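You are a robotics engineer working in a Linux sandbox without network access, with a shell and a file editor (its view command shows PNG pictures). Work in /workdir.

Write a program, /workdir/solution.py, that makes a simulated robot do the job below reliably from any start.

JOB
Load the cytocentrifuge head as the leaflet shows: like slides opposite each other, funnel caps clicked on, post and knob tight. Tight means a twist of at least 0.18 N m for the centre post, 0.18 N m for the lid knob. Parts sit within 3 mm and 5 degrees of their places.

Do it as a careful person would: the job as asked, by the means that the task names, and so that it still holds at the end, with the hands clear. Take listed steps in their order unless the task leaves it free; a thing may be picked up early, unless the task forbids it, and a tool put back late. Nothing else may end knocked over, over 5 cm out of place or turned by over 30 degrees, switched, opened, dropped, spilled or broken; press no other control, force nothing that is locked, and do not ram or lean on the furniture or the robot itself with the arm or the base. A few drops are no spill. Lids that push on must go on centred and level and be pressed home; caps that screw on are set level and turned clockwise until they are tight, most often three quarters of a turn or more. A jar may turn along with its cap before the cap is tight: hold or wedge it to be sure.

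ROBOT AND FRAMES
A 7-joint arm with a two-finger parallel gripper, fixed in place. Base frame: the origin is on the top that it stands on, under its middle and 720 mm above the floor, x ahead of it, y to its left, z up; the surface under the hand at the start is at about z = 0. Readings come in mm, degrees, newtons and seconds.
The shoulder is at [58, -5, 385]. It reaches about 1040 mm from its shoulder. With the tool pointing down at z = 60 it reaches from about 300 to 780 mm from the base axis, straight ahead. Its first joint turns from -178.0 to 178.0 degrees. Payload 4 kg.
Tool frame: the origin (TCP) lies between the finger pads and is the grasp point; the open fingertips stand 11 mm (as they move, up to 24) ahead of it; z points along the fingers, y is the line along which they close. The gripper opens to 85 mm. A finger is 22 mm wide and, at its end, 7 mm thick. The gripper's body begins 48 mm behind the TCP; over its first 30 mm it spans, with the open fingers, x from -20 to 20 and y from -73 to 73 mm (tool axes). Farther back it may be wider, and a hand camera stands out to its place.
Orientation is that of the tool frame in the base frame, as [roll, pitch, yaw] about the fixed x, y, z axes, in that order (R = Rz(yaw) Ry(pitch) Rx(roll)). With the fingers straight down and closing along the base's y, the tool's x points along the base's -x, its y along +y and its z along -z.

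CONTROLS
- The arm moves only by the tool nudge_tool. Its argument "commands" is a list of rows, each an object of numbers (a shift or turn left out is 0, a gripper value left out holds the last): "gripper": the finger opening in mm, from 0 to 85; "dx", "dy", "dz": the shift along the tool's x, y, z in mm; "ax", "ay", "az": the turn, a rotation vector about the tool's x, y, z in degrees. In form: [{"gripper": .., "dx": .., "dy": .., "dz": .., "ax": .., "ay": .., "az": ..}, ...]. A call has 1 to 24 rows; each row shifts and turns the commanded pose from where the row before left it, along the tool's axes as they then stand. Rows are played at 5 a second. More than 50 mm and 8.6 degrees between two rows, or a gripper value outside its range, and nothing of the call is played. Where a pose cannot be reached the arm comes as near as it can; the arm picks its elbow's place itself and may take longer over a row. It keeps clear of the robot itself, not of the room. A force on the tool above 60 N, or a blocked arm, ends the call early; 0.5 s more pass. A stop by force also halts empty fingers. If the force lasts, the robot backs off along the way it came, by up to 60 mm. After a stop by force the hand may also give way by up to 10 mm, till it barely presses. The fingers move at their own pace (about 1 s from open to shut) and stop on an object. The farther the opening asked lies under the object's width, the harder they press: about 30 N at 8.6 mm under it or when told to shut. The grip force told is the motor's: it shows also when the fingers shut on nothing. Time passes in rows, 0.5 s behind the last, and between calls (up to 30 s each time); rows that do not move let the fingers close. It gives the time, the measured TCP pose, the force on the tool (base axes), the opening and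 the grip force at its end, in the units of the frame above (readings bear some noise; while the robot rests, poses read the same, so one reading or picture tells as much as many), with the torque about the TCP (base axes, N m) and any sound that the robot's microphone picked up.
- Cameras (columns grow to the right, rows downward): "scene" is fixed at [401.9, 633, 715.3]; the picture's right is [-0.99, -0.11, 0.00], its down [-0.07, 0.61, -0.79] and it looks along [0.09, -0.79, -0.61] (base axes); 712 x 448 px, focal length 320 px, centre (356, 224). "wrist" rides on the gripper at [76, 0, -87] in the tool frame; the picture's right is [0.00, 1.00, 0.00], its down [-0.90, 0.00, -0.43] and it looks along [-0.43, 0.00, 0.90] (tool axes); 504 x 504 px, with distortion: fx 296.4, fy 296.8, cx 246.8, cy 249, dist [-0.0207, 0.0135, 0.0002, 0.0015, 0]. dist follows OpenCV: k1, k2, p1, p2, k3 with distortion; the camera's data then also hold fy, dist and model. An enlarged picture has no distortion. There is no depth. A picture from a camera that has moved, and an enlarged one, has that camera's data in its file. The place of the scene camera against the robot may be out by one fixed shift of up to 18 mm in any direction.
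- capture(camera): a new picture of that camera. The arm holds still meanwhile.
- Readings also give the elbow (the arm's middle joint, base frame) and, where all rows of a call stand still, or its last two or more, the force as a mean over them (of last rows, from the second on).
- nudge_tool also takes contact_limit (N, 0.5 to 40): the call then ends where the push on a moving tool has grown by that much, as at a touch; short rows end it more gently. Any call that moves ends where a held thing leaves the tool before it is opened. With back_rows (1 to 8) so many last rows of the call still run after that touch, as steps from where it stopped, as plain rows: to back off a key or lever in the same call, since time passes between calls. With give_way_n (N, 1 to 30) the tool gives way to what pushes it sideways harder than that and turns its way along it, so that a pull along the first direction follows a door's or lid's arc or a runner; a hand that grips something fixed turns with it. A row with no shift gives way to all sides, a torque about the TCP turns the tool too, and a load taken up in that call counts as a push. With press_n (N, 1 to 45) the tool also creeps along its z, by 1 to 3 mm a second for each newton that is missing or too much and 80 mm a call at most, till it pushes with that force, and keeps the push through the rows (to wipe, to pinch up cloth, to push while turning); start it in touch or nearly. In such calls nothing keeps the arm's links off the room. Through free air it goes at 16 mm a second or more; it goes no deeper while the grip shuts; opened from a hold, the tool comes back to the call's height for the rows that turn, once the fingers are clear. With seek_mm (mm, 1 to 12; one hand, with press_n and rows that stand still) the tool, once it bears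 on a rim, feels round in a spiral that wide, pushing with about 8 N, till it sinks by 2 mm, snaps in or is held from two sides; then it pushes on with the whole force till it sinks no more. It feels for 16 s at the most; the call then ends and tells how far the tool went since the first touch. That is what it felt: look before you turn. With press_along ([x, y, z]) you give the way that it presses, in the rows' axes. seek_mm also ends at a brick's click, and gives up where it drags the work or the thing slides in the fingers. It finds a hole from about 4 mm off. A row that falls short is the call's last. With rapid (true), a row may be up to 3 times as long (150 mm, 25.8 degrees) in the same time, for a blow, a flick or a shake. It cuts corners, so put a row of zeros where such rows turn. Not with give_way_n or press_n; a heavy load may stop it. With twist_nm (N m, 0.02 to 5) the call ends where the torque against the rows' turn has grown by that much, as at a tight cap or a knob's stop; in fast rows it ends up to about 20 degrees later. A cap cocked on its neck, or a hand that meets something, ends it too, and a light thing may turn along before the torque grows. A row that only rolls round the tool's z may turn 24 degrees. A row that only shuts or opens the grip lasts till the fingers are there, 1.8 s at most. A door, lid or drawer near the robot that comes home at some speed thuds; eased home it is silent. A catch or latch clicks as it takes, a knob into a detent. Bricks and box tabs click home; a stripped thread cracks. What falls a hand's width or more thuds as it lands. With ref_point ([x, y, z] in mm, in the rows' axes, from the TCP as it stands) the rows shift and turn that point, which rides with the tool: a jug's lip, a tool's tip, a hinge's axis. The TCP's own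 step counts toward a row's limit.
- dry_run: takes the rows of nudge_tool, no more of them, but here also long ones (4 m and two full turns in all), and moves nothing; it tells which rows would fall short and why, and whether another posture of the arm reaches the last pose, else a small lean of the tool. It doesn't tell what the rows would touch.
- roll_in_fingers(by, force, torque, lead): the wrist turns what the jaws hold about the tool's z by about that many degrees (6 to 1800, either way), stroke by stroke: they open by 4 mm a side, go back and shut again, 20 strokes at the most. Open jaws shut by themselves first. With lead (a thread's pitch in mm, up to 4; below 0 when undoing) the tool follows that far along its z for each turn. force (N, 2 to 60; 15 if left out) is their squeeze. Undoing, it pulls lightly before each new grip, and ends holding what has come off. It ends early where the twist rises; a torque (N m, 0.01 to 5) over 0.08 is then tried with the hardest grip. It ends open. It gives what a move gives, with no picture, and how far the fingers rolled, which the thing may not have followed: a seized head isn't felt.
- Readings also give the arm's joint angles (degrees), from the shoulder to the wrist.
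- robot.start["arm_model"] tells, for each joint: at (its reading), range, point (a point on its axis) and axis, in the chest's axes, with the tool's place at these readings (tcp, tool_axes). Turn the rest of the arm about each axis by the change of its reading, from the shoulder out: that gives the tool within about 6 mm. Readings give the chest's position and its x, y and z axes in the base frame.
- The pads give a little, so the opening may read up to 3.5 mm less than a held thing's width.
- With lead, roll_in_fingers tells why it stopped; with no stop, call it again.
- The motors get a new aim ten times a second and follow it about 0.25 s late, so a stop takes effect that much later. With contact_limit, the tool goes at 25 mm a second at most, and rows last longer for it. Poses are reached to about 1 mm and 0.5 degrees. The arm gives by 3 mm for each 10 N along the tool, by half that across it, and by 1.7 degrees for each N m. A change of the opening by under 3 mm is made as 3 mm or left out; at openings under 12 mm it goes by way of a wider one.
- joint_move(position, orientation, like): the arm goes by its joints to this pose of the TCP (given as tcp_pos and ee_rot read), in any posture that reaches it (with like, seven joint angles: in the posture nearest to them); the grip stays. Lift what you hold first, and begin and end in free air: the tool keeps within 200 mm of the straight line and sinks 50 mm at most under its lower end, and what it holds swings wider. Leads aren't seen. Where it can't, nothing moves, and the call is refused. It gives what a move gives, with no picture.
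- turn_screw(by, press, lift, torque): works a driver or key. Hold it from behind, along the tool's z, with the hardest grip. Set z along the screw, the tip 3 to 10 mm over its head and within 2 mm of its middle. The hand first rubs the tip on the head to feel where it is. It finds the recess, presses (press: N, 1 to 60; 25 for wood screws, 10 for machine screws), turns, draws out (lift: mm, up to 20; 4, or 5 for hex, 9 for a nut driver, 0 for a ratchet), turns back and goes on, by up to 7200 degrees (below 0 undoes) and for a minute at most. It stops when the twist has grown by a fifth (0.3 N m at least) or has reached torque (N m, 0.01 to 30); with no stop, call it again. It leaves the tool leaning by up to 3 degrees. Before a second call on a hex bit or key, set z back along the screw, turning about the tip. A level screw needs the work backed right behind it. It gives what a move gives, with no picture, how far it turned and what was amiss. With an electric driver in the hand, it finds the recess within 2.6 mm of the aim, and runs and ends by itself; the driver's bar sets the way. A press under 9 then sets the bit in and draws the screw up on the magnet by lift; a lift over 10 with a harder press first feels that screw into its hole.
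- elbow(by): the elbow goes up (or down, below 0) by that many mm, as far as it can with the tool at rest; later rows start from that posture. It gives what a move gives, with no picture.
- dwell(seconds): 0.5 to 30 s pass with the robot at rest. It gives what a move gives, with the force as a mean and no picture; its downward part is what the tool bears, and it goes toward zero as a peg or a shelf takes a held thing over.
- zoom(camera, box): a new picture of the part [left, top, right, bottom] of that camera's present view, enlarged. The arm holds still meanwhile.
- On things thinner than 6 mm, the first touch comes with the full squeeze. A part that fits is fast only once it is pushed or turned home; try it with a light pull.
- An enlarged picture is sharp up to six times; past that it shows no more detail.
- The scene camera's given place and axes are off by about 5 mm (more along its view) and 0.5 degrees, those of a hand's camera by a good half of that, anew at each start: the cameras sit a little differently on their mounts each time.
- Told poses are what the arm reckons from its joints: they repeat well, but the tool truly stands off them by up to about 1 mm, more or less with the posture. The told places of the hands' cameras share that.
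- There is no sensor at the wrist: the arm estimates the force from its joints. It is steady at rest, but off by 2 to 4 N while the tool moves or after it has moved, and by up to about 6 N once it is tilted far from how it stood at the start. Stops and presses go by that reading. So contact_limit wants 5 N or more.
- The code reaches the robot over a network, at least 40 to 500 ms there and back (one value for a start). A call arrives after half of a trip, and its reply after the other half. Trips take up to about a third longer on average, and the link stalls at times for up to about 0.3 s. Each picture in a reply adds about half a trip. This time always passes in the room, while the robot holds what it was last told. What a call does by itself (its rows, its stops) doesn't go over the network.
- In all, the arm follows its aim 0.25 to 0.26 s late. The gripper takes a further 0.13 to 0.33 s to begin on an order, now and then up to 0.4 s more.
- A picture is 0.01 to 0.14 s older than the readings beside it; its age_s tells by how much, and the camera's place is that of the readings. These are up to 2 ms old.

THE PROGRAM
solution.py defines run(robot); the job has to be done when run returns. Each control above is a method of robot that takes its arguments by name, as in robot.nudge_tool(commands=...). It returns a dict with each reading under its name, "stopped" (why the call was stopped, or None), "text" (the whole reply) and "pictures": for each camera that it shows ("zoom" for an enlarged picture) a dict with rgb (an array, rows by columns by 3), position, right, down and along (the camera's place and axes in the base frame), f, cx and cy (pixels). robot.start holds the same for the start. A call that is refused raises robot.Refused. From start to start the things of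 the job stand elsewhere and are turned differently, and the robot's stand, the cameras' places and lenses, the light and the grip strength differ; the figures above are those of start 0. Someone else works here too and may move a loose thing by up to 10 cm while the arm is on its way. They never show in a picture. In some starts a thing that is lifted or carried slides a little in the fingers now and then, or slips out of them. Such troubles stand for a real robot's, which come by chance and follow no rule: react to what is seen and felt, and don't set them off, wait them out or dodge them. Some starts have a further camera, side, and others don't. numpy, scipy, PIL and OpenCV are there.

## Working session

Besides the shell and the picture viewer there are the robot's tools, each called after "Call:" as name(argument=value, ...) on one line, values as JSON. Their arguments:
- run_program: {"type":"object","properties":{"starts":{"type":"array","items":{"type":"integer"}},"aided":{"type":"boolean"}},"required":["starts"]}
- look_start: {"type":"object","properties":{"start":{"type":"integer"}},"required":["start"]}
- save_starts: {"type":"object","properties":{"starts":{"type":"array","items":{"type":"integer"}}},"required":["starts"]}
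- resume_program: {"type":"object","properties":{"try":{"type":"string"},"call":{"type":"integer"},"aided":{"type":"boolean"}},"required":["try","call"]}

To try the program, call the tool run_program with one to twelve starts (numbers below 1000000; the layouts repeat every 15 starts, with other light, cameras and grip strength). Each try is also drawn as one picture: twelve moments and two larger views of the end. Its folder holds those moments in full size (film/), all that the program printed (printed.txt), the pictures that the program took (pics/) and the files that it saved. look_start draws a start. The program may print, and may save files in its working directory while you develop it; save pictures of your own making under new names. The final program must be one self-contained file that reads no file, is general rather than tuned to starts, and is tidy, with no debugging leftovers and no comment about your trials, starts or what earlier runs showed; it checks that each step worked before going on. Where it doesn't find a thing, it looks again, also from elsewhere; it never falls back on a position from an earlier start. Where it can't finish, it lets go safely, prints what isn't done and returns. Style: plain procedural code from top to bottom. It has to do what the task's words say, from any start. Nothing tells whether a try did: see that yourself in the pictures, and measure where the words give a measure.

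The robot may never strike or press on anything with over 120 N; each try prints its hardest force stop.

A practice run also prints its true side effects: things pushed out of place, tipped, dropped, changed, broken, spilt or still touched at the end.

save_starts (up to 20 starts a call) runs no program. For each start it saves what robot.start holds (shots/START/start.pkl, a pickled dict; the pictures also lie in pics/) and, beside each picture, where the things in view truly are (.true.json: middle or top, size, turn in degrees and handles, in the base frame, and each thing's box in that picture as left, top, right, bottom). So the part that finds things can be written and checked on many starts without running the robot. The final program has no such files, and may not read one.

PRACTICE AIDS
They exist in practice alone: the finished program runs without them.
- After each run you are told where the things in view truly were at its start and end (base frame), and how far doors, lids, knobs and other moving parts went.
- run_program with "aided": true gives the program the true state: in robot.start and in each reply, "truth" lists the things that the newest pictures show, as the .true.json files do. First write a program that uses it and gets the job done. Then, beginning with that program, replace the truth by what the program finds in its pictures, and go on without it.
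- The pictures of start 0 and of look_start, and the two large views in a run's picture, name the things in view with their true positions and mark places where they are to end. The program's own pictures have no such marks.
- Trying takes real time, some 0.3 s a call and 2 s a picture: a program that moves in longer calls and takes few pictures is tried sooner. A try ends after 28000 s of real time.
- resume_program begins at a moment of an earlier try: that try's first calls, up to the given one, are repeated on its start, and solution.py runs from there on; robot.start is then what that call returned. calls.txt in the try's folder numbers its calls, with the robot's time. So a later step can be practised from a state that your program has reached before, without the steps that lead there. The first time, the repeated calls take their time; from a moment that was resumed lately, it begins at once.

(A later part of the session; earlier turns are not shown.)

```bash
cd /workdir; mkdir -p src; cat > src/dev_motion.py <<'E'
import math, pickle
from types import SimpleNamespace
import cv2
import numpy as np
from scipy.spatial.transform import Rotation

UP = np.array([0.0, 0.0, 1.0])
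SHOULDER = np.array([60.0, 0.0, 385.0])
HAND_LENGTH = 310.0
REACH = (256.0, 722.0)
CAM = np.array([76, 0, -87.]); ALONG = np.array([-0.43, 0, 0.9027])
arm = SimpleNamespace()

def turn(vector):
    return Rotation.from_rotvec(np.asarray(vector, float), degrees=True).as_matrix()
def rotvec(rot):
    return Rotation.from_matrix(rot).as_rotvec(degrees=True)
def heading(yaw):
    return np.array([math.cos(math.radians(yaw)), math.sin(math.radians(yaw)), 0.0])
def bearing(v):
    return math.degrees(math.atan2(v[1], v[0]))
def wrap(a, period=360.0):
    return (a + period / 2) % period - period / 2
def hand(yaw, lean=0.0):
    return turn([0, 0, yaw]) @ np.diag([1.0, -1.0, -1.0]) @ turn([0, lean, 0])
def split(rot):
    axis = np.cross(-UP, rot[:, 2])
    size = np.linalg.norm(axis)
    tilt = axis / max(size, 1e-9) * math.degrees(math.atan2(size, -rot[2, 2]))
    return bearing((turn(-tilt) @ rot)[:, 0]), tilt
def stretch(pos, rot):
    return np.linalg.norm(pos - HAND_LENGTH * rot[:, 2] - SHOULDER)
def within_reach(pos, rot):
    axis = np.cross(heading(bearing(pos - SHOULDER)), UP)
    for _ in range(140):
        d = stretch(pos, rot)
        if REACH[0] <= d <= REACH[1]: break
        rot = turn(axis * (0.5 if d > REACH[1] else -0.5)) @ rot
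    return rot
def note(reply):
    if 'tcp_pos' in reply:
        arm.pos = np.array(reply['tcp_pos'], float)
        arm.rot = Rotation.from_euler('xyz', reply['ee_rot'], degrees=True).as_matrix()
        arm.joints = np.array(reply['joint angles']); arm.force = np.array(reply['ft_force']); arm.opening = reply['opening']; arm.reply = reply
    return reply
def begin(robot):
    arm.robot = robot; note(robot.start); arm.aim = (arm.pos, arm.rot); arm.log = []
def follow(poses, grip=None, step=45, **options):
    rows = []
    p, r = arm.aim
    for q, s in poses:
        rv = rotvec(r.T @ s)
        n = max(1, math.ceil(max(np.linalg.norm(q - p) / step, np.linalg.norm(rv) / 8.3)))
        for i in range(n):
            d = (r @ turn(rv * i / n)).T @ (q - p) / n
            rows.append(dict(zip(('dx', 'dy', 'dz', 'ax', 'ay', 'az'), map(float, [*d, *(rv / n)]))))
        p, r = q, s
    if grip is not None: rows[0]['gripper'] = float(grip)
    while rows:
        reply = note(arm.robot.nudge_tool(commands=rows[:24], **options)); rows = rows[24:]
        if reply['stopped']:
            print('STOP', reply['stopped']); break
    off = np.linalg.norm(arm.pos - p) > 3 or np.linalg.norm(rotvec(arm.rot.T @ r)) > 1.5
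    if off and not reply['stopped']: print('OFF', np.round(arm.pos - p, 1), arm.joints)
    arm.aim = (arm.pos, arm.rot) if reply['stopped'] or off else (p, r)
    return reply
def line(pos, rot=None, **options):
    return follow([(np.array(pos, float), arm.aim[1] if rot is None else rot)], **options)
def travel(pos, rot, height=0, **options):
    p0, r0 = arm.aim; pos = np.array(pos, float)
    (y0, t0), (y1, t1) = split(r0), split(rot)
    a0, a1 = bearing(p0 - SHOULDER), bearing(pos - SHOULDER)
    rel0 = arm.joints[6] + wrap(y0 - a0 - arm.joints[6]); rel1 = wrap(y1 - a1)
    if abs(rel1) > 165 and abs(rel1 - rel0) > 180: rel1 -= math.copysign(360, rel1)
    y0, y1 = a0 + rel0, a1 + rel1
    h0, h1 = p0.copy(), pos.copy(); h0[2] = max(p0[2], height); h1[2] = max(pos[2], height)
    n = max(1, math.ceil(max(np.linalg.norm(h1 - h0) / 45, (abs(y1 - y0) + np.linalg.norm(t1 - t0)) / 8)))
    poses = []
    for i in range(n + 1):
        u = i / n; p = h0 + (h1 - h0) * u
        poses.append((p, within_reach(p, turn(t0 + (t1 - t0) * u) @ hand(y0 + (y1 - y0) * u))))
    return follow(poses + [(pos, rot)], **options)
def shot(tag, target=None, half=60):
    """zoom round a base point, half-size in mm"""
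    R = arm.rot; c = arm.pos + R @ CAM
    if target is None: r = arm.robot.capture(camera='wrist'); p = r['pictures']['wrist']
    else:
        v = R.T @ (np.array(target, float) - c); z = v @ ALONG
        u, w = 247 + 296.4 * v[1] / z, 249 + 296.4 * (v @ np.array([-0.9027, 0, -0.43])) / z
        h = max(42, 296.4 * half / z); u = min(max(u, h), 504 - h); w = min(max(w, h), 504 - h)
        r = arm.robot.zoom(camera='wrist', box=[int(u - h), int(w - h), int(u - h) + int(2 * h), int(w - h) + int(2 * h)]); p = r['pictures']['zoom']
    arm.log.append(dict(tag=tag, pic=p, pos=arm.pos, rot=arm.rot, joints=arm.joints, opening=arm.opening))
def view(tag, target, yaw, dist, elev=64.5, half=40, height=0, off=0):
    R = hand(yaw, elev - 64.5 + off)
    p = np.array(target, float) - R @ (CAM + turn([0, -off, 0]) @ ALONG * dist)
    if not REACH[0] <= stretch(p, R) <= REACH[1] + 6: print('skip', tag, yaw, elev); return
    travel(p, R, height); note(arm.robot.dwell(seconds=0.5)); shot(tag, target, half)
    print(tag, yaw, elev, np.round(arm.pos - p, 1), arm.joints)
def save(name='log.pkl'):
    pickle.dump(arm.log, open(name, 'wb'))
E
cat src/dev_motion.py > solution.py; cat >> solution.py <<'E'
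def run(robot):
    begin(robot)
    T=robot.start['truth']
    bowl=np.array(T[0]['centre']); plate=np.array(T[1]['centre'])
    clip=np.array(T[2]['centre']); sl=np.array(T[3]['centre']); fun=np.array(T[13]['centre'])
    for yaw in (-130,-85,-40,5,50,95,140):
        view('hub',bowl,yaw,200,60,25,200 if yaw==-130 else 0)
    view('hub',bowl,50,200,90,25,off=-25)
    view('hub',bowl,50,200,30,25,off=15)
    for yaw in (95,5,-85): view('bowl',bowl,yaw,300,55,110)
    view('bowl',bowl,5,330,90,110,off=-15)
    for yaw in (-130,-40,50,140): view('plate',plate,yaw,270,64,95)
    view('plate',plate,50,300,90,95,off=-15)
    y=T[1]['yaw']
    for yaw in (y,y-45,y-90,y-135,y-180,y-225,y-270):
        view('clip',clip+[0,0,10],yaw,200,64,30)
    view('clip',clip+[0,0,10],y-90,170,90,25,off=-25)
    view('clip',clip+[0,0,10],y-90,170,80,25,off=-15)
    view('clip',clip+[0,0,5],y-90,200,35,35,off=10)
    view('clip',clip+[0,0,5],y-130,200,35,35,off=10)
    view('clip',clip+[0,0,5],y-180,200,30,35,off=15)
    for yaw in (y-180,y-225,y-270): view('slide',sl,yaw,220,55,40,height=180)
    view('slide',sl,y-180,220,30,45,off=15)
    y=T[13]['yaw']
    for yaw in (y-270,y-225,y-180,y-135,y-90,y-45,y):
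        view('funnel',fun+[0,0,5],yaw,210,60,35,height=200 if yaw==y-270 else 0)
    view('funnel',fun+[0,0,5],y,210,30,40,off=15)
    view('funnel',fun+[0,0,5],y-90,210,85,30,off=-20)
    for yaw in (90,0,-90): view('cap',T[15]['centre'],yaw,200,50,25,height=180)
    lid=np.array(T[14]['centre'])
    for yaw in (-130,-40,50,140): view('lid',lid,yaw,330,50,120,height=200)
    for yaw in (140,50): view('boss',lid+[0,0,35],yaw,200,50,30)
    travel([500,0,350],hand(0),250); shot('all')
    travel([400,150,350],hand(30),250); shot('all')
    travel([700,-200,300],hand(0),250); shot('all')
    save()
E
```

```text
(no output)
```

Call:
run_program(starts=[9], aided=true)

```text
start 9: the program ran to its end; ended at 200 s after 146 calls; force stops 0; side effects: none; picture: runs/005_start9/film.png
truly, at the start (base frame, mm): rotor bowl middle [500.0, -72.0, 26.0], turned 138.0 degrees; carrier plate middle [298.0, 54.0, 16.0], turned 137.0 degrees; slide clip middle [471.0, 153.0, 33.0], turned 137.0 degrees; cell slide middle [429.0, 108.0, 42.0], turned 137.0 degrees; sample funnel middle [865.0, -255.0, 37.0], turned 137.0 degrees; slide clip middle [419.0, 201.0, 33.0], turned 137.0 degrees; cell slide middle [326.0, 203.0, 42.0], turned 137.0 degrees; sample funnel middle [814.0, -208.0, 37.0], turned 137.0 degrees; slide clip middle [368.0, 248.0, 33.0], turned 137.0 degrees; cell slide middle [377.0, 155.0, 42.0], turned 137.0 degrees; sample funnel middle [762.0, -160.0, 37.0], turned 137.0 degrees; slide clip middle [317.0, 296.0, 33.0], turned 137.0 degrees; cell slide middle [274.0, 250.0, 42.0], turned 137.0 degrees; sample funnel middle [711.0, -113.0, 37.0], turned 137.0 degrees; rotor lid middle [693.0, -347.0, 52.0], turned 137.0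 degrees; funnel cap middle [646.0, -168.0, 10.0], turned 137.0 degrees
truly, at the end (base frame, mm): rotor bowl middle [500.0, -72.0, 26.0], turned 138.0 degrees; carrier plate middle [298.0, 54.0, 16.0], turned 137.0 degrees; slide clip middle [471.0, 153.0, 33.0], turned 137.0 degrees; cell slide middle [429.0, 108.0, 42.0], turned 137.0 degrees; sample funnel middle [865.0, -255.0, 37.0], turned 137.0 degrees; slide clip middle [419.0, 201.0, 33.0], turned 137.0 degrees; cell slide middle [326.0, 203.0, 42.0], turned 137.0 degrees; sample funnel middle [814.0, -208.0, 37.0], turned 137.0 degrees; slide clip middle [368.0, 248.0, 33.0], turned 137.0 degrees; cell slide middle [377.0, 155.0, 42.0], turned 137.0 degrees; sample funnel middle [762.0, -160.0, 37.0], turned 137.0 degrees; slide clip middle [317.0, 296.0, 33.0], turned 137.0 degrees; cell slide middle [274.0, 250.0, 42.0], turned 137.0 degrees; sample funnel middle [711.0, -113.0, 37.0], turned 137.0 degrees; rotor lid middle [693.0, -347.0, 52.0], turned 137.0 degrees; funnel cap middle [646.0, -168.0, 10.0], turned 137.0 degrees
plate 50 64 [ 0.2 -0.8  0.6] [ -9.1  27.2 -34.8 134.4  34.8  27.4  -4.2]
skip plate 140 64
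skip plate 50 90
clip 137.0 64 [ 0.2 -0.1  0.2] [-10.7  52.4 -52.1 107.3  55.4  49.8  66.7]
clip 92.0 64 [-0.5 -0.2 -0.3] [ -5.1  48.6 -42.5 105.7  46.6  45.   29.2]
clip 47.0 64 [-0.4 -0.4  0.2] [  0.7  45.2 -31.2 104.4  34.6  40.8  -4.4]
clip 2.0 64 [-0.1 -0.5 -0.2] [  6.   42.8 -20.4 104.4  22.3  37.4 -37.2]
clip -43.0 64 [-0.3 -0.4  0.1] [ 12.6  40.4  -8.9 106.2   9.5  34.2 -70.1]
clip -88.0 64 [ 0.3 -0.3  0.1] [  21.6   39.1    4.3  108.5   -5.3   32.5 -101.9]
clip -133.0 64 [-0.4 -0.6  0.3] [  30.3   38.9   15.5  110.5  -18.2   32.5 -135.8]
clip 47.0 90 [-0.2 -1.1 -0.4] [ -6.8  40.8 -30.3 120.3  42.   29.1  -8. ]
clip 47.0 80 [-0.9 -0.8 -0.9] [ -4.2  43.  -30.6 115.7  40.8  31.7  -8.2]
clip 47.0 35 [-0.7 -0.5 -0.3] [ 18.8  60.7 -17.2  73.3  22.1  68.3   4.9]
clip 7.0 35 [-0.7 -1.  -0.8] [ 10.5  61.2 -12.5  70.6   7.7  68.5 -15.4]
clip -43.0 30 [-0.5 -0.6 -1.1] [ -0.4  56.1  -6.8  86.5 -10.3  51.4 -39.4]
slide -43.0 55 [-0.6 -1.4 -1. ] [  2.6  38.7  -5.1 107.6  -6.   40.3 -45. ]
slide -88.0 55 [-0.4 -1.3 -0.5] [  4.6  33.4   2.3 120.3 -22.7  28.  -70.2]
slide -133.0 55 [-0.9 -1.3 -0.6] [  13.9   29.6    8.3  131.6  -41.5   15.5 -100.2]
slide -43.0 30 [-0.3 -0.5 -1.1] [ -9.1  52.6 -10.3  93.   -5.7  49.7 -37.2]
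funnel -133.0 60 [ 0.  -0.1 -0. ] [  -6.6   59.2   16.1   60.4  -20.5   60.7 -108.2]
funnel -88.0 60 [-0.1 -0.6 -0.2] [-11.3  64.1   7.3  47.7 -11.4  69.8 -69.3]
funnel -43.0 60 [ 0.2 -0.3 -0.2] [-11.8  70.    0.8  34.3  -3.   79.5 -30.2]
funnel 2.0 60 [-0.1 -0.4 -0.5] [-10.2  71.3  -4.1  31.6   4.7  81.4   9.8]
funnel 47.0 60 [ 0.1 -1.  -0.3] [-10.4  67.7 -12.   40.9  15.1  74.9  48.4]
funnel 92.0 60 [-0.1 -0.8 -0.6] [-13.5  62.9 -19.7  54.   24.2  65.8  86.2]
funnel 137.0 60 [-0.3 -0.9 -0.4] [-20.3  60.8 -29.5  63.2  33.1  60.1 125.7]
funnel 137.0 30 [ 0.2 -0.9 -1.1] [-3.9 53.5 -8.6 91.7 47.  28.4 96.4]
funnel 47.0 85 [ 0.7 -0.5 -0.5] [-18.2  57.1  -8.7  60.4   7.9  62.8  57.1]
cap 90 50 [ 0.5 -0.8 -0.4] [-9.7 58.5 -7.9 73.9 28.4 50.2 76.8]
cap 0 50 [ 0.7 -0.8 -0.3] [-13.2  77.9   2.6  25.8   1.   90.2  14.1]
cap -90 50 [ 0.5 -0.8 -0.4] [-22.   65.1   8.8  56.8 -23.   66.8 -52.8]
lid -130 50 [ 1.2 -0.2  0.2] [-42.   69.6  16.   19.1 -29.3  93.3 -83.5]
skip lid -40 50
skip lid 50 50
lid 140 50 [ 1.3 -0.4  0. ] [  -0.9   44.6   42.6   84.2  -35.3   49.2 -168.4]
boss 140 50 [ 0.7 -0.8 -0.5] [  -9.1   58.3   39.6   66.9  -39.1   52.  -169.6]
skip boss 50 50
```

```bash
cd /workdir; ls runs/005_start9 ; cat > tools.py <<'E'
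import pickle,glob,cv2,numpy as np
def load(run,name='log.pkl'):
    f=glob.glob(f'/workdir/runs/{run}*/**/{name}',recursive=True)[0]
    return pickle.load(open(f,'rb'))
def sheet(out,ims,cols=3,sc=1.0,labels=None):
    ims=[cv2.resize(i,None,fx=sc,fy=sc,interpolation=cv2.INTER_AREA if sc<1 else cv2.INTER_CUBIC) for i in ims]
    h=max(i.shape[0] for i in ims); w=max(i.shape[1] for i in ims)
    rows=(len(ims)+cols-1)//cols
    M=np.zeros((rows*h,cols*w,3),np.uint8)
    for k,i in enumerate(ims):
        r,c=divmod(k,cols); M[r*h:r*h+i.shape[0],c*w:c*w+i.shape[1]]=i
        cv2.putText(M,str(labels[k] if labels is not None else k),(c*w+3,r*h+14),0,0.5,(255,255,0),1)
    cv2.imwrite('/workdir/v/'+out+'.png',M[:,:,::-1])
def bright(im,g=0.7):
    x=im.astype(np.float32)/max(1,np.percentile(im,99.5))
    return (np.clip(x,0,1)**g*255).astype(np.uint8)
E
python3 -c "
from tools import *
L=load('005')
print([(i,l['tag']) for i,l in enumerate(L)])
print({k:v for k,v in L[0]['pic'].items() if k!='rgb'})
idx=[i for i,l in enumerate(L) if l['tag']=='clip']
idx=[idx[k] for k in (1,7,8,9,10,11)]
sheet('a',[bright(L[i]['pic']['rgb']) for i in idx],3,1.0,idx)
"
```

```text
calls.txt
film
film.png
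log.pkl
pics
printed.txt
solution.py
[(0, 'hub'), (1, 'hub'), (2, 'hub'), (3, 'hub'), (4, 'hub'), (5, 'hub'), (6, 'hub'), (7, 'hub'), (8, 'hub'), (9, 'bowl'), (10, 'bowl'), (11, 'bowl'), (12, 'bowl'), (13, 'plate'), (14, 'plate'), (15, 'clip'), (16, 'clip'), (17, 'clip'), (18, 'clip'), (19, 'clip'), (20, 'clip'), (21, 'clip'), (22, 'clip'), (23, 'clip'), (24, 'clip'), (25, 'clip'), (26, 'clip'), (27, 'slide'), (28, 'slide'), (29, 'slide'), (30, 'slide'), (31, 'funnel'), (32, 'funnel'), (33, 'funnel'), (34, 'funnel'), (35, 'funnel'), (36, 'funnel'), (37, 'funnel'), (38, 'funnel'), (39, 'funnel'), (40, 'cap'), (41, 'cap'), (42, 'cap'), (43, 'lid'), (44, 'lid'), (45, 'boss'), (46, 'all'), (47, 'all'), (48, 'all')]
{'position': array([ 435.9, -148.9,  198. ]), 'right': array([-0.7689,  0.6394,  0.0015]), 'down': array([0.555 , 0.6663, 0.4982]), 'along': array([ 0.3175,  0.3838, -0.8671]), 'f': 1776.4, 'cx': 250.9, 'cy': 251.9, 'age_s': 0.03}
```

View /workdir/v/a.png

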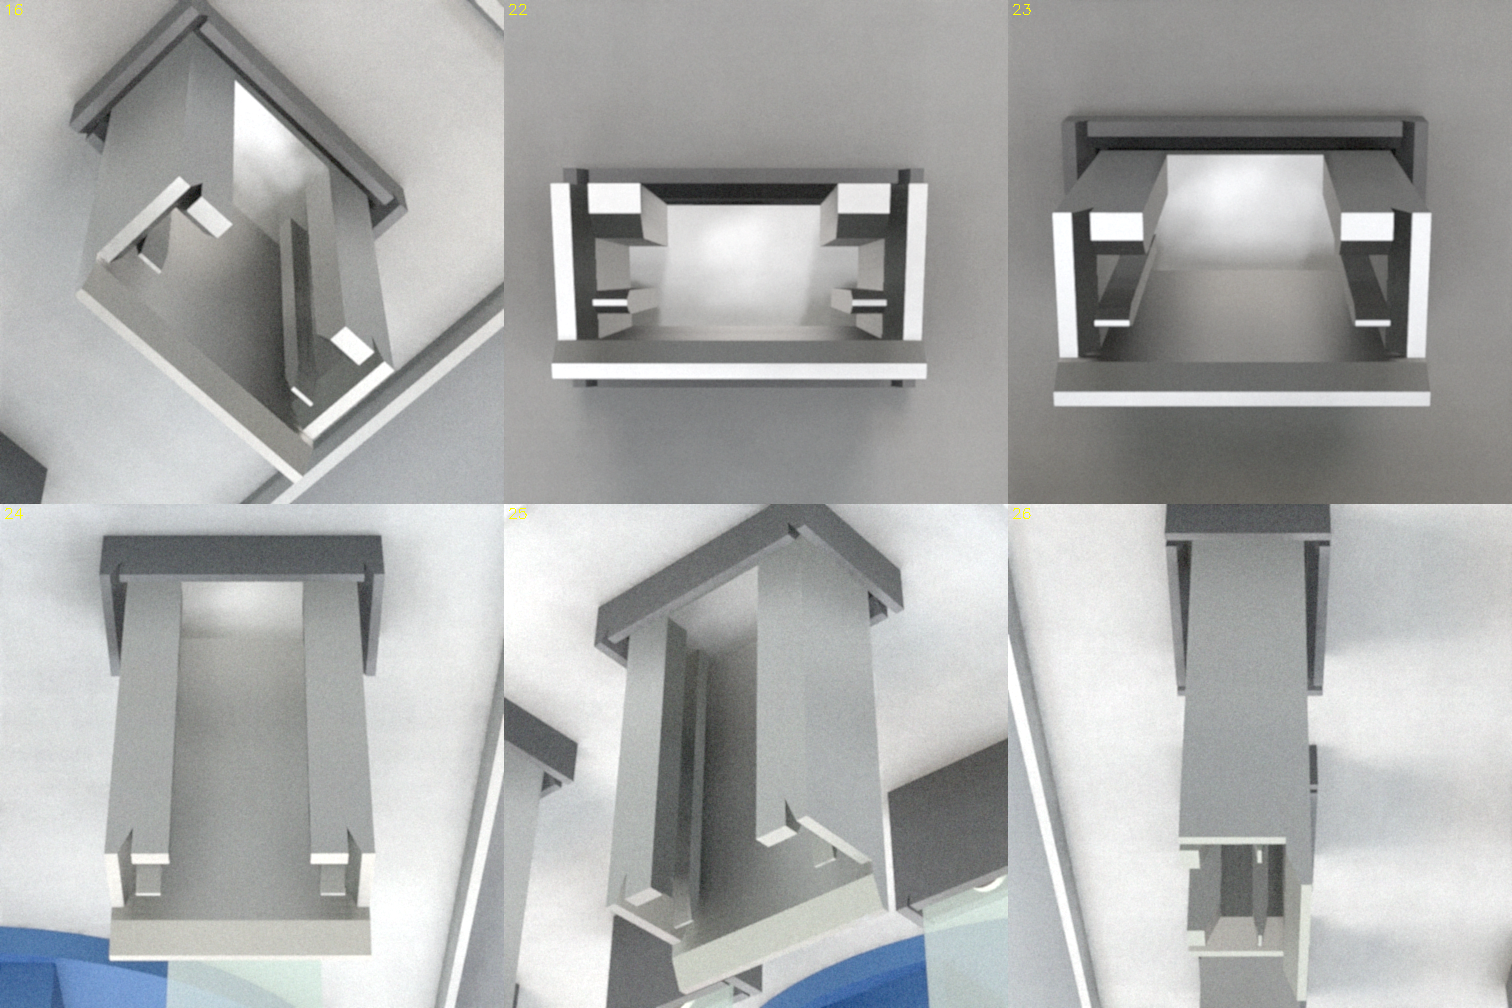

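```bash
cd /workdir; cat >> tools.py <<'E'
def ray(p,u,v):
    d=p['along']+p['right']*(u-p['cx'])/p['f']+p['down']*(v-p['cy'])/p['f']
    return p['position'],d/np.linalg.norm(d)
def onz(p,u,v,z):
    o,d=ray(p,u,v); return o+d*(z-o[2])/d[2]
def tri(obs):
    A=np.zeros((3,3));b=np.zeros(3)
    rs=[ray(p,u,v) for p,u,v in obs]
    for o,d in rs:
        M=np.eye(3)-np.outer(d,d);A+=M;b+=M@o
    x=np.linalg.solve(A,b)
    return x,max(np.linalg.norm(np.cross(x-o,d)) for o,d in rs)
def loc(x,c,yaw):
    a=np.radians(yaw);d=x-np.array([c[0],c[1],0]);return np.array([d[0]*np.cos(a)+d[1]*np.sin(a),-d[0]*np.sin(a)+d[1]*np.cos(a),d[2]])
E
python3 -c "
from tools import *
np.set_printoptions(precision=2,suppress=True)
L=load('005');P=lambda i:L[i]['pic']
print([round(P(i)['f']) for i in (22,23,24,26)])
def t(n,*o):
    x,e=tri([(P(i),u,v) for i,u,v in o]);print(n,loc(x,[471,153],137),round(e,2))
t('back out L',(22,48.5,378),(23,46,405.5),(24,109.5,456))
t('back out R',(22,422,378),(23,421.5,405.5),(24,371,456))
t('back in L',(22,48.5,363.5),(23,46.5,391.5),(24,109,450))
t('back chamfer L',(22,50,340.5),(23,48,362),(24,111,416))
t('side front L',(22,48,183.5),(23,45,212.5),(24,105,349))
t('side front R',(22,423,183.5),(23,422.5,212.5),(24,375,349))
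t('side in L',(22,65,183.5),(23,63,212.5),(24,118,349))
t('side back L',(22,55,339),(23,49,357),(24,109,402))
t('lip out L',(22,85,183.5),(23,82.5,212.5),(24,131,349))
t('lip in L',(22,136,183.5),(23,134.5,212.5),(24,169,349))
t('lip in L b',(22,136,213),(23,135,240),(24,169.5,359))
t('lip in R',(22,334,183.5),(23,334,212.5),(24,311,349))
t('rib L in',(22,123,302.5),(23,121,323.5),(24,160,390))
t('rib L out',(22,89,302.5),(23,87,323.5),(24,136,390))
t('holder',(22,60,168.5),(23,55,122),(24,100,69))
t('holder R',(22,419,168.5),(23,420,122),(24,383.5,69))
t('floor back L',(23,160,270),(24,184,134))
"
```

```text
[1539, 1652, 1418, 1390]
back out L [18.31  9.74 61.69] 0.27
back out R [-15.58   9.57  61.73] 0.21
back in L [18.27  8.52 61.48] 0.27
back chamfer L [18.38  6.76 57.63] 0.2
side front L [18.27 -6.17 55.51] 0.27
side front R [-15.48  -6.33  55.55] 0.22
side in L [16.68 -6.18 55.52] 0.22
side back L [18.49  6.72 55.61] 0.44
lip out L [14.96 -6.19 55.52] 0.28
lip in L [10.3  -6.21 55.53] 0.21
lip in L b [10.34 -3.83 55.52] 0.18
lip in R [-7.5  -6.3  55.55] 0.19
rib L in [11.8   3.59 55.65] 0.21
rib L out [14.93  3.61 55.64] 0.2
holder [22.07 -9.67 11.21] 0.19
holder R [-19.17  -9.87  11.3 ] 0.18
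floor back L [10.57  6.75  9.83] 0.04
```

```bash
cd /workdir; python3 -c "
from tools import *
L=load('005')
idx=[4,7,8,9,12,14]
sheet('a',[bright(L[i]['pic']['rgb']) for i in idx],3,1.0,idx)
idx=[37,38,39,31,30,28]
sheet('b',[bright(L[i]['pic']['rgb']) for i in idx],3,1.0,idx)
"
```

```text
(no output)
```

View /workdir/v/a.png

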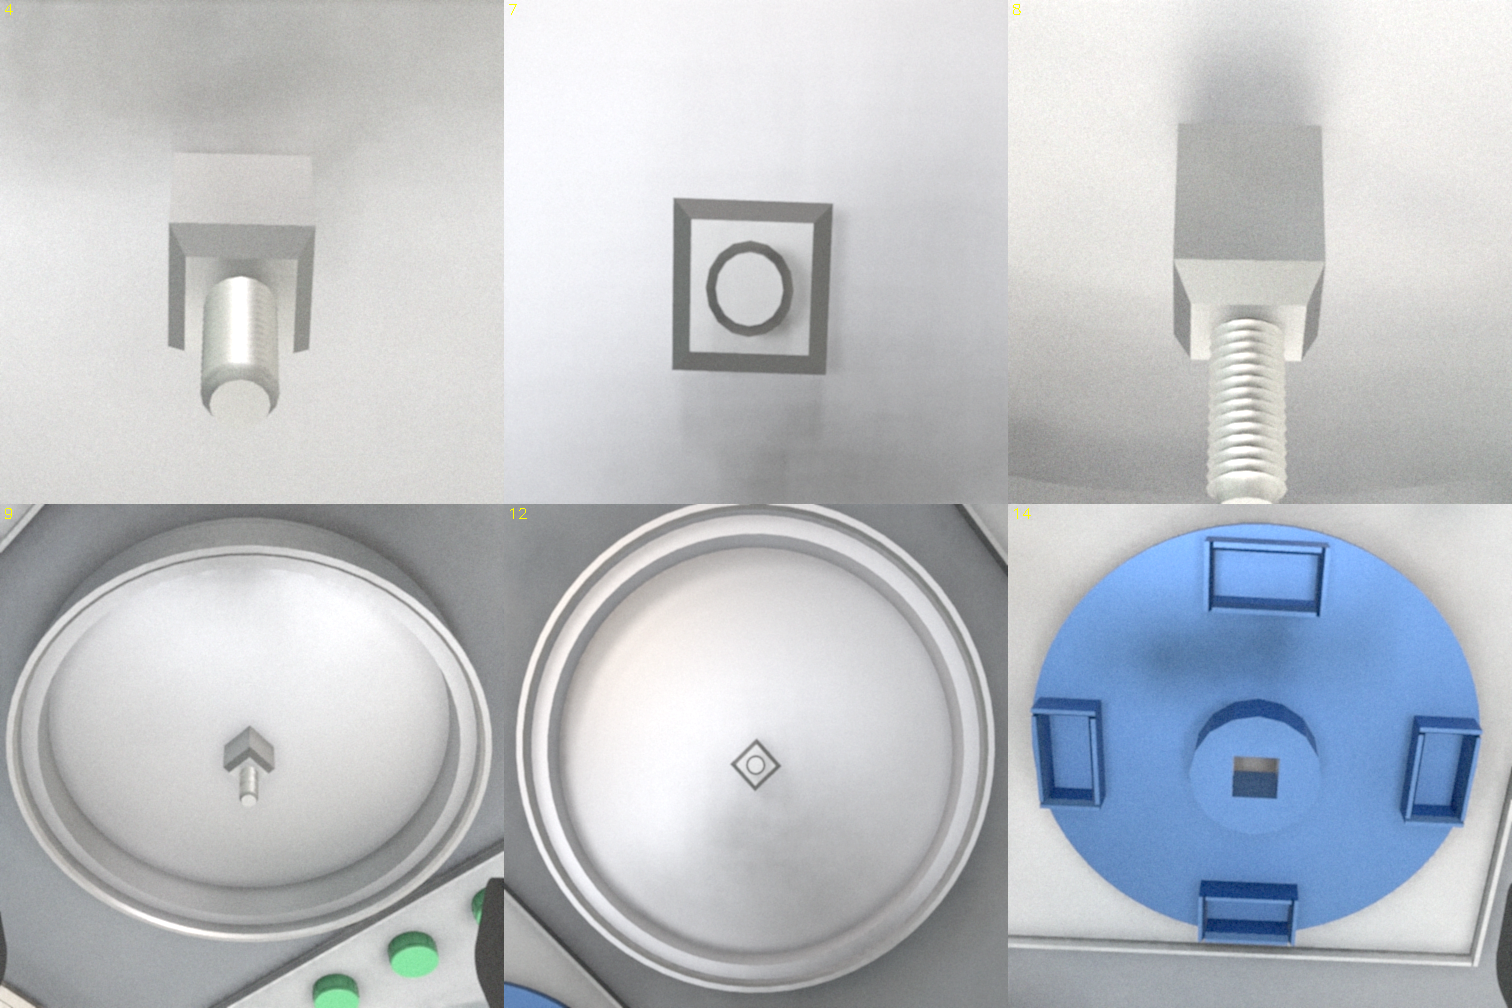

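View /workdir/v/b.png

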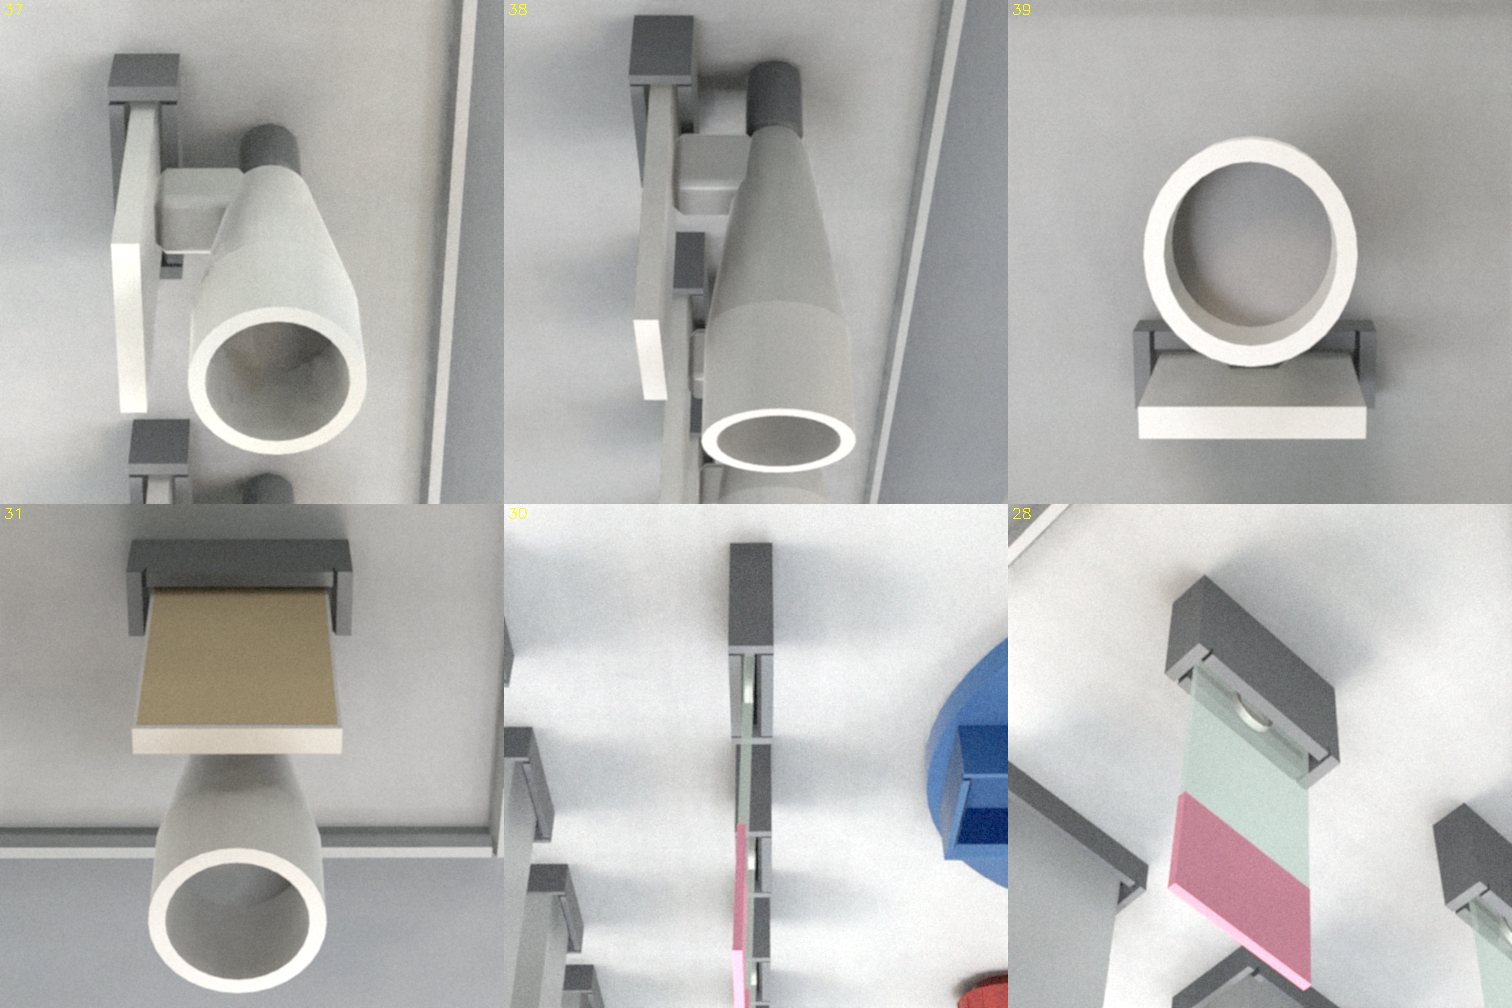

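```bash
cd /workdir; python3 -c "
from tools import *
np.set_printoptions(precision=2,suppress=True)
L=load('005');P=lambda i:L[i]['pic']
def t(n,*o):
    x,e=tri([(P(i),u,v) for i,u,v in o]);print(n,loc(x,C,Y),round(e,2))
C,Y=[500,-72],138
t('hub c1',(4,169,223),(7,170,198),(8,166,259))
t('hub c2',(4,315,227),(7,329,204),(8,317,262))
t('hub t1',(4,186,255),(7,187,219),(8,184,303))
t('hub t2',(4,298,259),(7,309,223),(8,298,306))
t('hub base',(4,174,153),(8,171,123))
t('stud',(4,240,403),(7,245,289))
C,Y=[711,-113],137
t('f plate',(37,111,244),(38,130,320),(31,133,225))
t('f plate',(37,139,244),(38,155,320),(31,133,249),(39,131,406.5))
t('f plate',(37,121,412),(38,140,400),(31,341,225),(39,358,438))
t('f plate',(37,146,412),(38,162,400),(31,341,249),(39,358,406.5))
t('f cup',(37,277.5,380.5),(38,274.5,440),(31,237.5,416),(39,242.5,252))
t('f cup side',(37,189,380.5),(38,197,440))
t('f cup side',(37,366.5,380.5),(38,352,440))
t('f cup in',(37,205,380.5),(38,212,440))
t('f cyl bottom',(37,275,245),(38,273,302))
t('f cone bottom',(37,270,166),(38,271,127))
t('f neck',(37,163,169),(38,176,135))
t('f holder',(37,109,87),(38,126,75),(31,128,68))
C,Y=[429,108],137
t('slide top',(30,228,447),(28,160,382))
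t('slide top',(30,238,447),(28,166,379))
t('slide band',(30,231,321),(28,170,293))
t('slide holder',(30,225,142),(28,158,166))
t('slide holder',(30,269,142),(28,194,140))
print(onz(P(28),300,484,80)-onz(P(28),160,382,80))
for i,pts,z in ((46,[],0),): pass
im=[L[i]['pic']['rgb'] for i in (46,47,48,43,44,45)]
sheet('a',im,3)
"
cat src/dev_motion.py > solution.py; cat >> solution.py <<'E'
def run(robot):
    begin(robot)
    T=robot.start['truth']
    plate=np.array(T[1]['centre']); y=T[1]['yaw']
    at=lambda u,v,z: plate*[1,1,0]+heading(y)*u+heading(y+90)*v+UP*z
    travel([600,150,330],hand(0),330); shot('all')
    post=at(165,50,45); knob=at(150,-35,10)
    for yaw in (-135,-90,-45): view('plate',plate,yaw,270,64,95,height=250)
    view('plate',plate,-45,300,90,95,off=-15)
    pk=at(0,-72,15)
    for yaw in (-135,-90,-45,0): view('pocket',pk,yaw,200,60,30)
    view('pocket',pk,-45,200,90,30,off=-20)
    for yaw in (-135,-90,-45): view('post',post,yaw,250,50,65,height=200)
    view('post',post,-135,250,30,65,off=10)
    for yaw in (-135,-90,-45): view('knob',knob,yaw,200,50,40,height=200)
    lid=np.array(T[14]['centre'])
    travel([400,-200,300],hand(-30),300)
    for yaw in (-30,20,-80): view('lid',lid,yaw,330,50,120,height=200)
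    for yaw in (-30,20,-80): view('boss',lid+[0,0,35],yaw,200,50,30)
    view('lid',lid,-30,330,30,120,off=10)
    bowl=np.array(T[0]['centre'])
    rim=bowl*[1,1,0]+heading(-135)*95+UP*45
    for yaw in (45,0,90): view('rim',rim,yaw,200,50,25,height=200)
    view('rim',rim,45,200,90,25,off=-20)
    travel(bowl*[1,1,0]+[20,0,130],hand(0),200)
    for g in (85,50,30,12,0):
        line(arm.aim[0],grip=g); note(robot.dwell(seconds=1)); shot('fingers')
    save()
E
```

```text
hub c1 [ 8.81 -5.59 28.55] 0.2
hub c2 [-7.07 -5.62 28.61] 0.2
hub t1 [ 6.85 -3.75 32.48] 0.29
hub t2 [-5.12 -3.79 32.66] 0.23
hub base [ 8.83 -5.92 11.93] 0.15
stud [ 0.9   2.3  50.81] 0.01
f plate [-6.47 16.58 47.97] 10.85
f plate [ 2.59 13.81 55.21] 17.72
f plate [-1.95 16.98 67.17] 12.64
f plate [-1.85 13.76 67.19] 12.65
f cup [-0.17 -3.45 71.21] 1.67
f cup side [-1.2   7.74 70.15] 0.12
f cup side [ -1.25 -14.16  69.96] 0.08
f cup in [-1.2   5.7  70.13] 0.03
f cyl bottom [ 8.71 -2.94 54.03] 0.05
f cone bottom [ 2.26 -2.83 18.69] 0.04
f neck [ 2.78 13.14 20.83] 0.06
f holder [-7.41 19.86 -0.35] 14.49
slide top [-13.98  -2.73  80.57] 0.03
slide top [-13.99  -1.43  80.74] 0.25
slide band [-13.75  -2.56  60.85] 0.1
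slide holder [-17.59  -3.83  29.33] 0.01
slide holder [-16.83   3.77  28.94] 0.15
[-19.52  17.69   0.  ]
```

View /workdir/v/a.png

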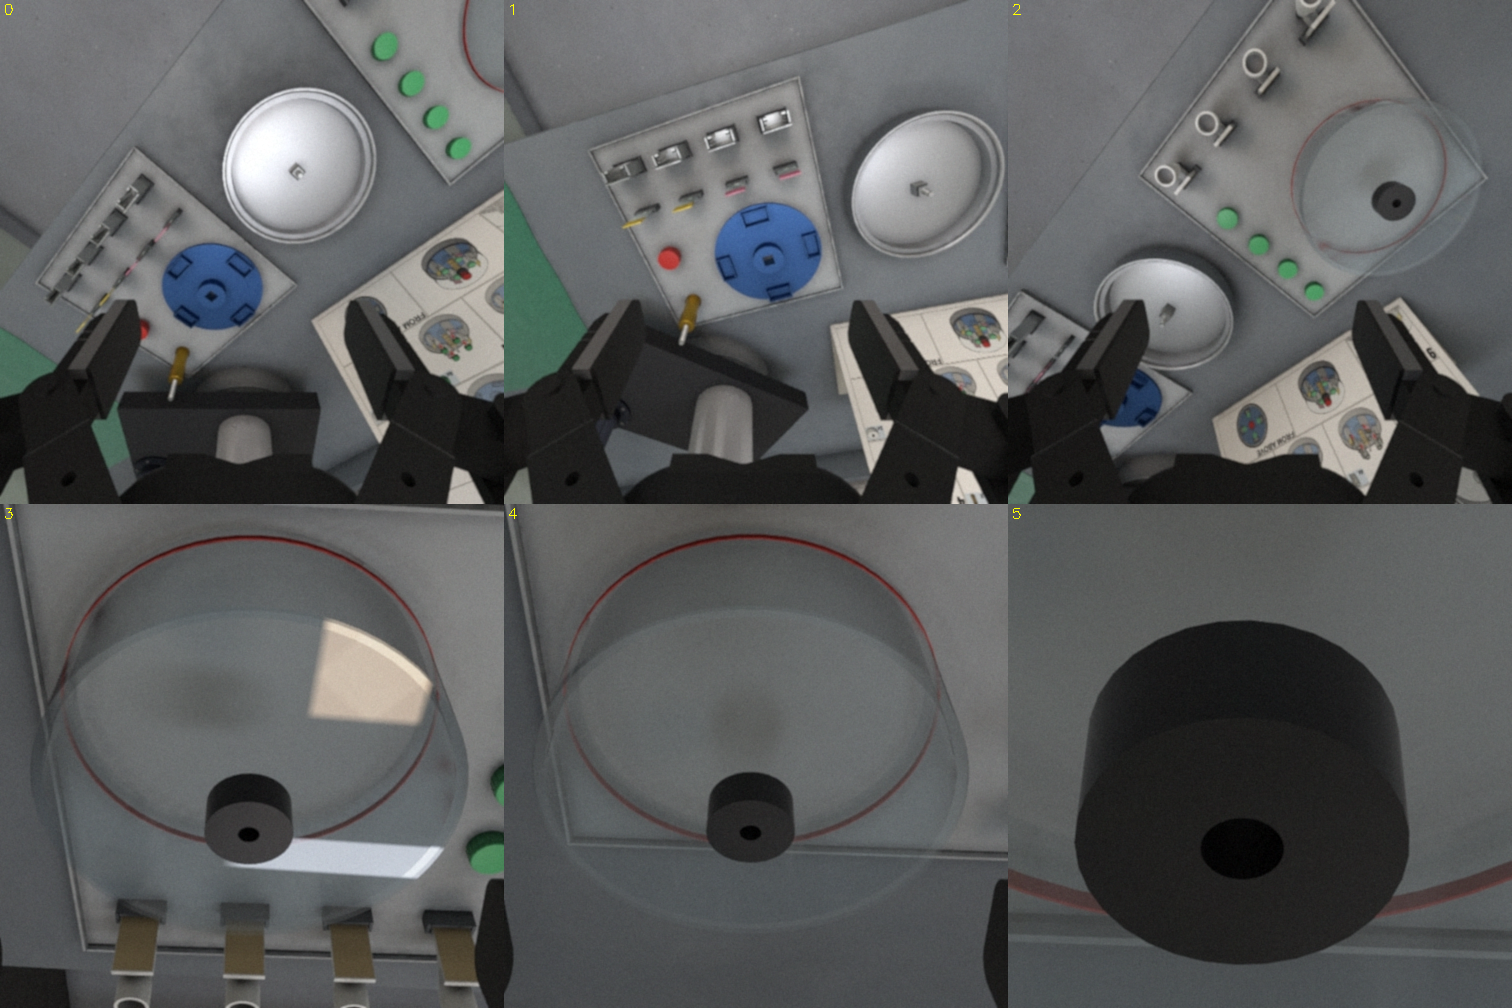

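```bash
cd /workdir; python3 -c "
from tools import *
np.set_printoptions(precision=2,suppress=True)
L=load('005');P=lambda i:L[i]['pic']
def t(n,*o):
    x,e=tri([(P(i),u,v) for i,u,v in o]);print(n,loc(x,C,Y),round(e,2))
C,Y=[711,-113],137
t('f plate',(37,111,244),(38,130,320),(31,341,225),(39,358,438))
t('f plate',(37,139,244),(38,155,320),(31,341,249),(39,358,406.5))
t('f plate',(37,121,412),(38,140,400),(31,133,225),(39,131,438))
t('f plate',(37,146,412),(38,162,400),(31,133,249),(39,131,406.5))
t('f holder',(37,109,87),(38,126,75),(31,352,68))
C,Y=[298,54],137
print('post',loc(onz(P(47),189,301,6),C,Y),'knob',loc(onz(P(47),165,259,18),C,Y))
print('tray',[loc(onz(P(47),u,v,6),C,Y) for u,v in ((86,148),(296,77),(337,287))])
C,Y=[693,-347],137
print('tray2',[loc(onz(P(48),u,v,6),C,Y) for u,v in ((133,175),(308,315),(479,178))])
print('caps',[loc(onz(P(48),u,v,16),C,Y) for u,v in ((219,219),(251,245),(280,269),(306,292))])
"
```

```text
f plate [ 2.26 17.25 54.41] 14.35
f plate [ 2.32 13.65 54.36] 14.31
f plate [-1.58 17.02 67.97] 14.9
f plate [-1.66 13.81 67.89] 14.9
f holder [14.84 20.31 18.37] 1.37
post [152.49  51.65   6.  ] knob [153.71 -42.    18.  ]
tray [array([ 193.17, -227.47,    6.  ]), array([-101.95, -226.54,    6.  ]), array([-100.23,   98.52,    6.  ])]
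tray2 [array([ 190.47, -215.1 ,    6.  ]), array([187.14, 111.2 ,   6.  ]), array([-106.76,  109.92,    6.  ])]
caps [array([157.86, -98.94,  16.  ]), array([156.59, -42.25,  16.  ]), array([155.84,  13.91,  16.  ]), array([156.87,  70.21,  16.  ])]
```

```bash
cd /workdir; sed -i 's/post=at(165,50,45); knob=at(150,-35,10)/post=at(152,50,45); knob=at(153,-42,10)/' solution.py; python3 -c "
from tools import *
np.set_printoptions(precision=2,suppress=True)
L=load('005');P=lambda i:L[i]['pic']
def t(n,*o):
    x,e=tri([(P(i),u,v) for i,u,v in o]);print(n,loc(x,C,Y),round(e,2))
C,Y=[711,-113],137
t('f plate',(37,111,244),(38,130,320),(31,341,225),(39,131,438))
t('f plate',(37,139,244),(38,155,320),(31,341,249),(39,131,406.5))
t('f plate',(37,121,412),(38,140,400),(31,133,225),(39,358,438))
t('f plate',(37,146,412),(38,162,400),(31,133,249),(39,358,406.5))
"
```

```text
f plate [12.45 17.08 59.88] 1.93
f plate [12.44 13.62 59.82] 1.79
f plate [-12.99  17.    60.07] 1.7
f plate [-13.01  13.62  60.02] 1.79
```

Call:
run_program(starts=[4], aided=true)

```text
start 4: the program ran to its end; ended at 137 s after 95 calls; force stops 0; side effects: none; picture: runs/006_start4/film.png
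truly, at the start (base frame, mm): rotor bowl middle [450.0, -27.0, 26.0], turned 40.0 degrees; carrier plate middle [580.0, 177.0, 16.0], turned 45.0 degrees; slide clip middle [672.0, 0.0, 33.0], turned 45.0 degrees; cell slide middle [628.0, 44.0, 42.0], turned 45.0 degrees; sample funnel middle [288.0, -411.0, 37.0], turned 44.0 degrees; slide clip middle [721.0, 49.0, 33.0], turned 45.0 degrees; cell slide middle [727.0, 143.0, 42.0], turned 45.0 degrees; sample funnel middle [338.0, -362.0, 37.0], turned 44.0 degrees; slide clip middle [771.0, 99.0, 33.0], turned 45.0 degrees; cell slide middle [677.0, 93.0, 42.0], turned 45.0 degrees; sample funnel middle [388.0, -313.0, 37.0], turned 44.0 degrees; slide clip middle [820.0, 148.0, 33.0], turned 45.0 degrees; cell slide middle [776.0, 192.0, 42.0], turned 45.0 degrees; sample funnel middle [438.0, -264.0, 37.0], turned 44.0 degrees; rotor lid middle [205.0, -234.0, 52.0], turned 44.0 degrees; funnel cap middle [386.0, -197.0, 10.0], turned 44.0 degrees
truly, at the end (base frame, mm): rotor bowl middle [450.0, -27.0, 26.0], turned 40.0 degrees; carrier plate middle [580.0, 177.0, 16.0], turned 45.0 degrees; slide clip middle [672.0, 0.0, 33.0], turned 45.0 degrees; cell slide middle [628.0, 44.0, 42.0], turned 45.0 degrees; sample funnel middle [288.0, -411.0, 37.0], turned 44.0 degrees; slide clip middle [721.0, 49.0, 33.0], turned 45.0 degrees; cell slide middle [727.0, 143.0, 42.0], turned 45.0 degrees; sample funnel middle [338.0, -362.0, 37.0], turned 44.0 degrees; slide clip middle [771.0, 99.0, 33.0], turned 45.0 degrees; cell slide middle [677.0, 93.0, 42.0], turned 45.0 degrees; sample funnel middle [388.0, -313.0, 37.0], turned 44.0 degrees; slide clip middle [820.0, 148.0, 33.0], turned 45.0 degrees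; cell slide middle [776.0, 192.0, 42.0], turned 45.0 degrees; sample funnel middle [438.0, -264.0, 37.0], turned 44.0 degrees; rotor lid middle [205.0, -234.0, 52.0], turned 44.0 degrees; funnel cap middle [386.0, -197.0, 10.0], turned 44.0 degrees
plate -135 64 [-0.3  0.2  0. ] [  35.3   44.6   31.2   92.3  -28.4   50.7 -128.2]
plate -90 64 [-0.5 -0.   0.6] [ 26.2  45.5  20.6  86.  -19.2  51.9 -89.1]
plate -45 64 [-0.7  0.   0.2] [ 20.4  48.2  10.5  77.9 -10.   54.9 -52.8]
plate -45 90 [-0.9  0.1  0.2] [ 42.   39.   18.7  90.2  -1.9  49.2 -71.4]
pocket -135 60 [ 0.4 -0.2  0.1] [  25.7   54.4   28.1   85.2  -36.4   45.8 -117.8]
pocket -90 60 [ 0.2  0.1 -0.1] [ 17.5  55.4  17.3  77.9 -24.6  49.9 -81.1]
pocket -45 60 [-0.1 -0.1  0.3] [ 12.9  58.1   7.8  69.4 -12.1  55.9 -46.4]
pocket 0 60 [0.1 0.  0.2] [ 11.1  60.2  -1.   64.3   0.1  59.7 -11.5]
pocket -45 90 [-0.2  0.1  0.1] [ 29.5  50.1  14.5  87.   -9.2  41.8 -58.5]
post -135 50 [-0.3 -0.1  0.6] [  40.1   47.9   28.4   86.4  -40.9   42.6 -128.3]
post -90 50 [-0.8 -0.4  0.6] [ 24.1  55.1  16.4  65.7 -32.   60.3 -89. ]
skip post -45 50
post -135 30 [-0.6 -0.4 -0.3] [ 20.8  45.3   2.  106.6 -64.8  12.9 -92.6]
knob -135 50 [-0.7 -0.2  0. ] [  29.5   61.3   26.2   70.8  -43.5   44.9 -123.6]
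knob -90 50 [0.2 0.  0.3] [ 18.2  68.8  16.9  48.7 -33.5  64.  -87. ]
skip knob -45 50
lid -30 50 [ 0.6 -1.4 -1.2] [-33.   32.1  20.7 100.1  -6.3  63.2  25.6]
lid 20 50 [-0.1 -0.9 -0.8] [-19.9  22.2   9.6 116.6   9.6  51.3  42.5]
lid -80 50 [ 0.3 -1.1 -1.1] [-46.2  34.5  32.3  99.2 -20.3  67.4   6.7]
boss -30 50 [ 0.8 -1.3 -1.5] [-35.6  32.1  20.5 118.8  -7.   44.4  30.2]
boss 20 50 [ 1.1 -1.2 -1. ] [-28.4  26.8  13.3 129.5  12.5  31.9  49.7]
boss -80 50 [ 0.5 -1.3 -1.4] [-43.9  33.5  28.9 118.5 -24.1  48.8   9.4]
lid -30 30 [ 0.8 -1.6 -0.1] [-33.4  51.3  18.7  79.5  -7.4  74.4  21.7]
rim 45 50 [ 1.1 -1.3 -1.1] [-1.000e-01  3.860e+01  3.500e+00  1.151e+02  1.450e+01  3.700e+01
  3.550e+01]
rim 0 50 [ 1.1 -1.8 -0.9] [ -6.4  41.5   8.9 107.2  -3.   45.5  16.1]
rim 90 50 [ 1.1 -1.6 -0.7] [  4.   33.9   1.9 129.7  39.7  21.5  49.8]
rim 45 90 [ 1.1 -0.9 -0.3] [-48.3  30.1 -20.3 132.1  15.2  18.2  61.2]
```

```bash
cd /workdir; python3 -c "
from tools import *
L=load('006')
print([(i,l['tag']) for i,l in enumerate(L)])
idx=[4,7,9,10,12,13]
sheet('a',[bright(L[i]['pic']['rgb']) for i in idx],3,1.0,idx)
idx=[21,22,25,26,28,30]
sheet('b',[bright(L[i]['pic']['rgb']) for i in idx],3,1.0,idx)
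"
```

```text
[(0, 'all'), (1, 'plate'), (2, 'plate'), (3, 'plate'), (4, 'plate'), (5, 'pocket'), (6, 'pocket'), (7, 'pocket'), (8, 'pocket'), (9, 'pocket'), (10, 'post'), (11, 'post'), (12, 'post'), (13, 'knob'), (14, 'knob'), (15, 'lid'), (16, 'lid'), (17, 'lid'), (18, 'boss'), (19, 'boss'), (20, 'boss'), (21, 'lid'), (22, 'rim'), (23, 'rim'), (24, 'rim'), (25, 'rim'), (26, 'fingers'), (27, 'fingers'), (28, 'fingers'), (29, 'fingers'), (30, 'fingers')]
```

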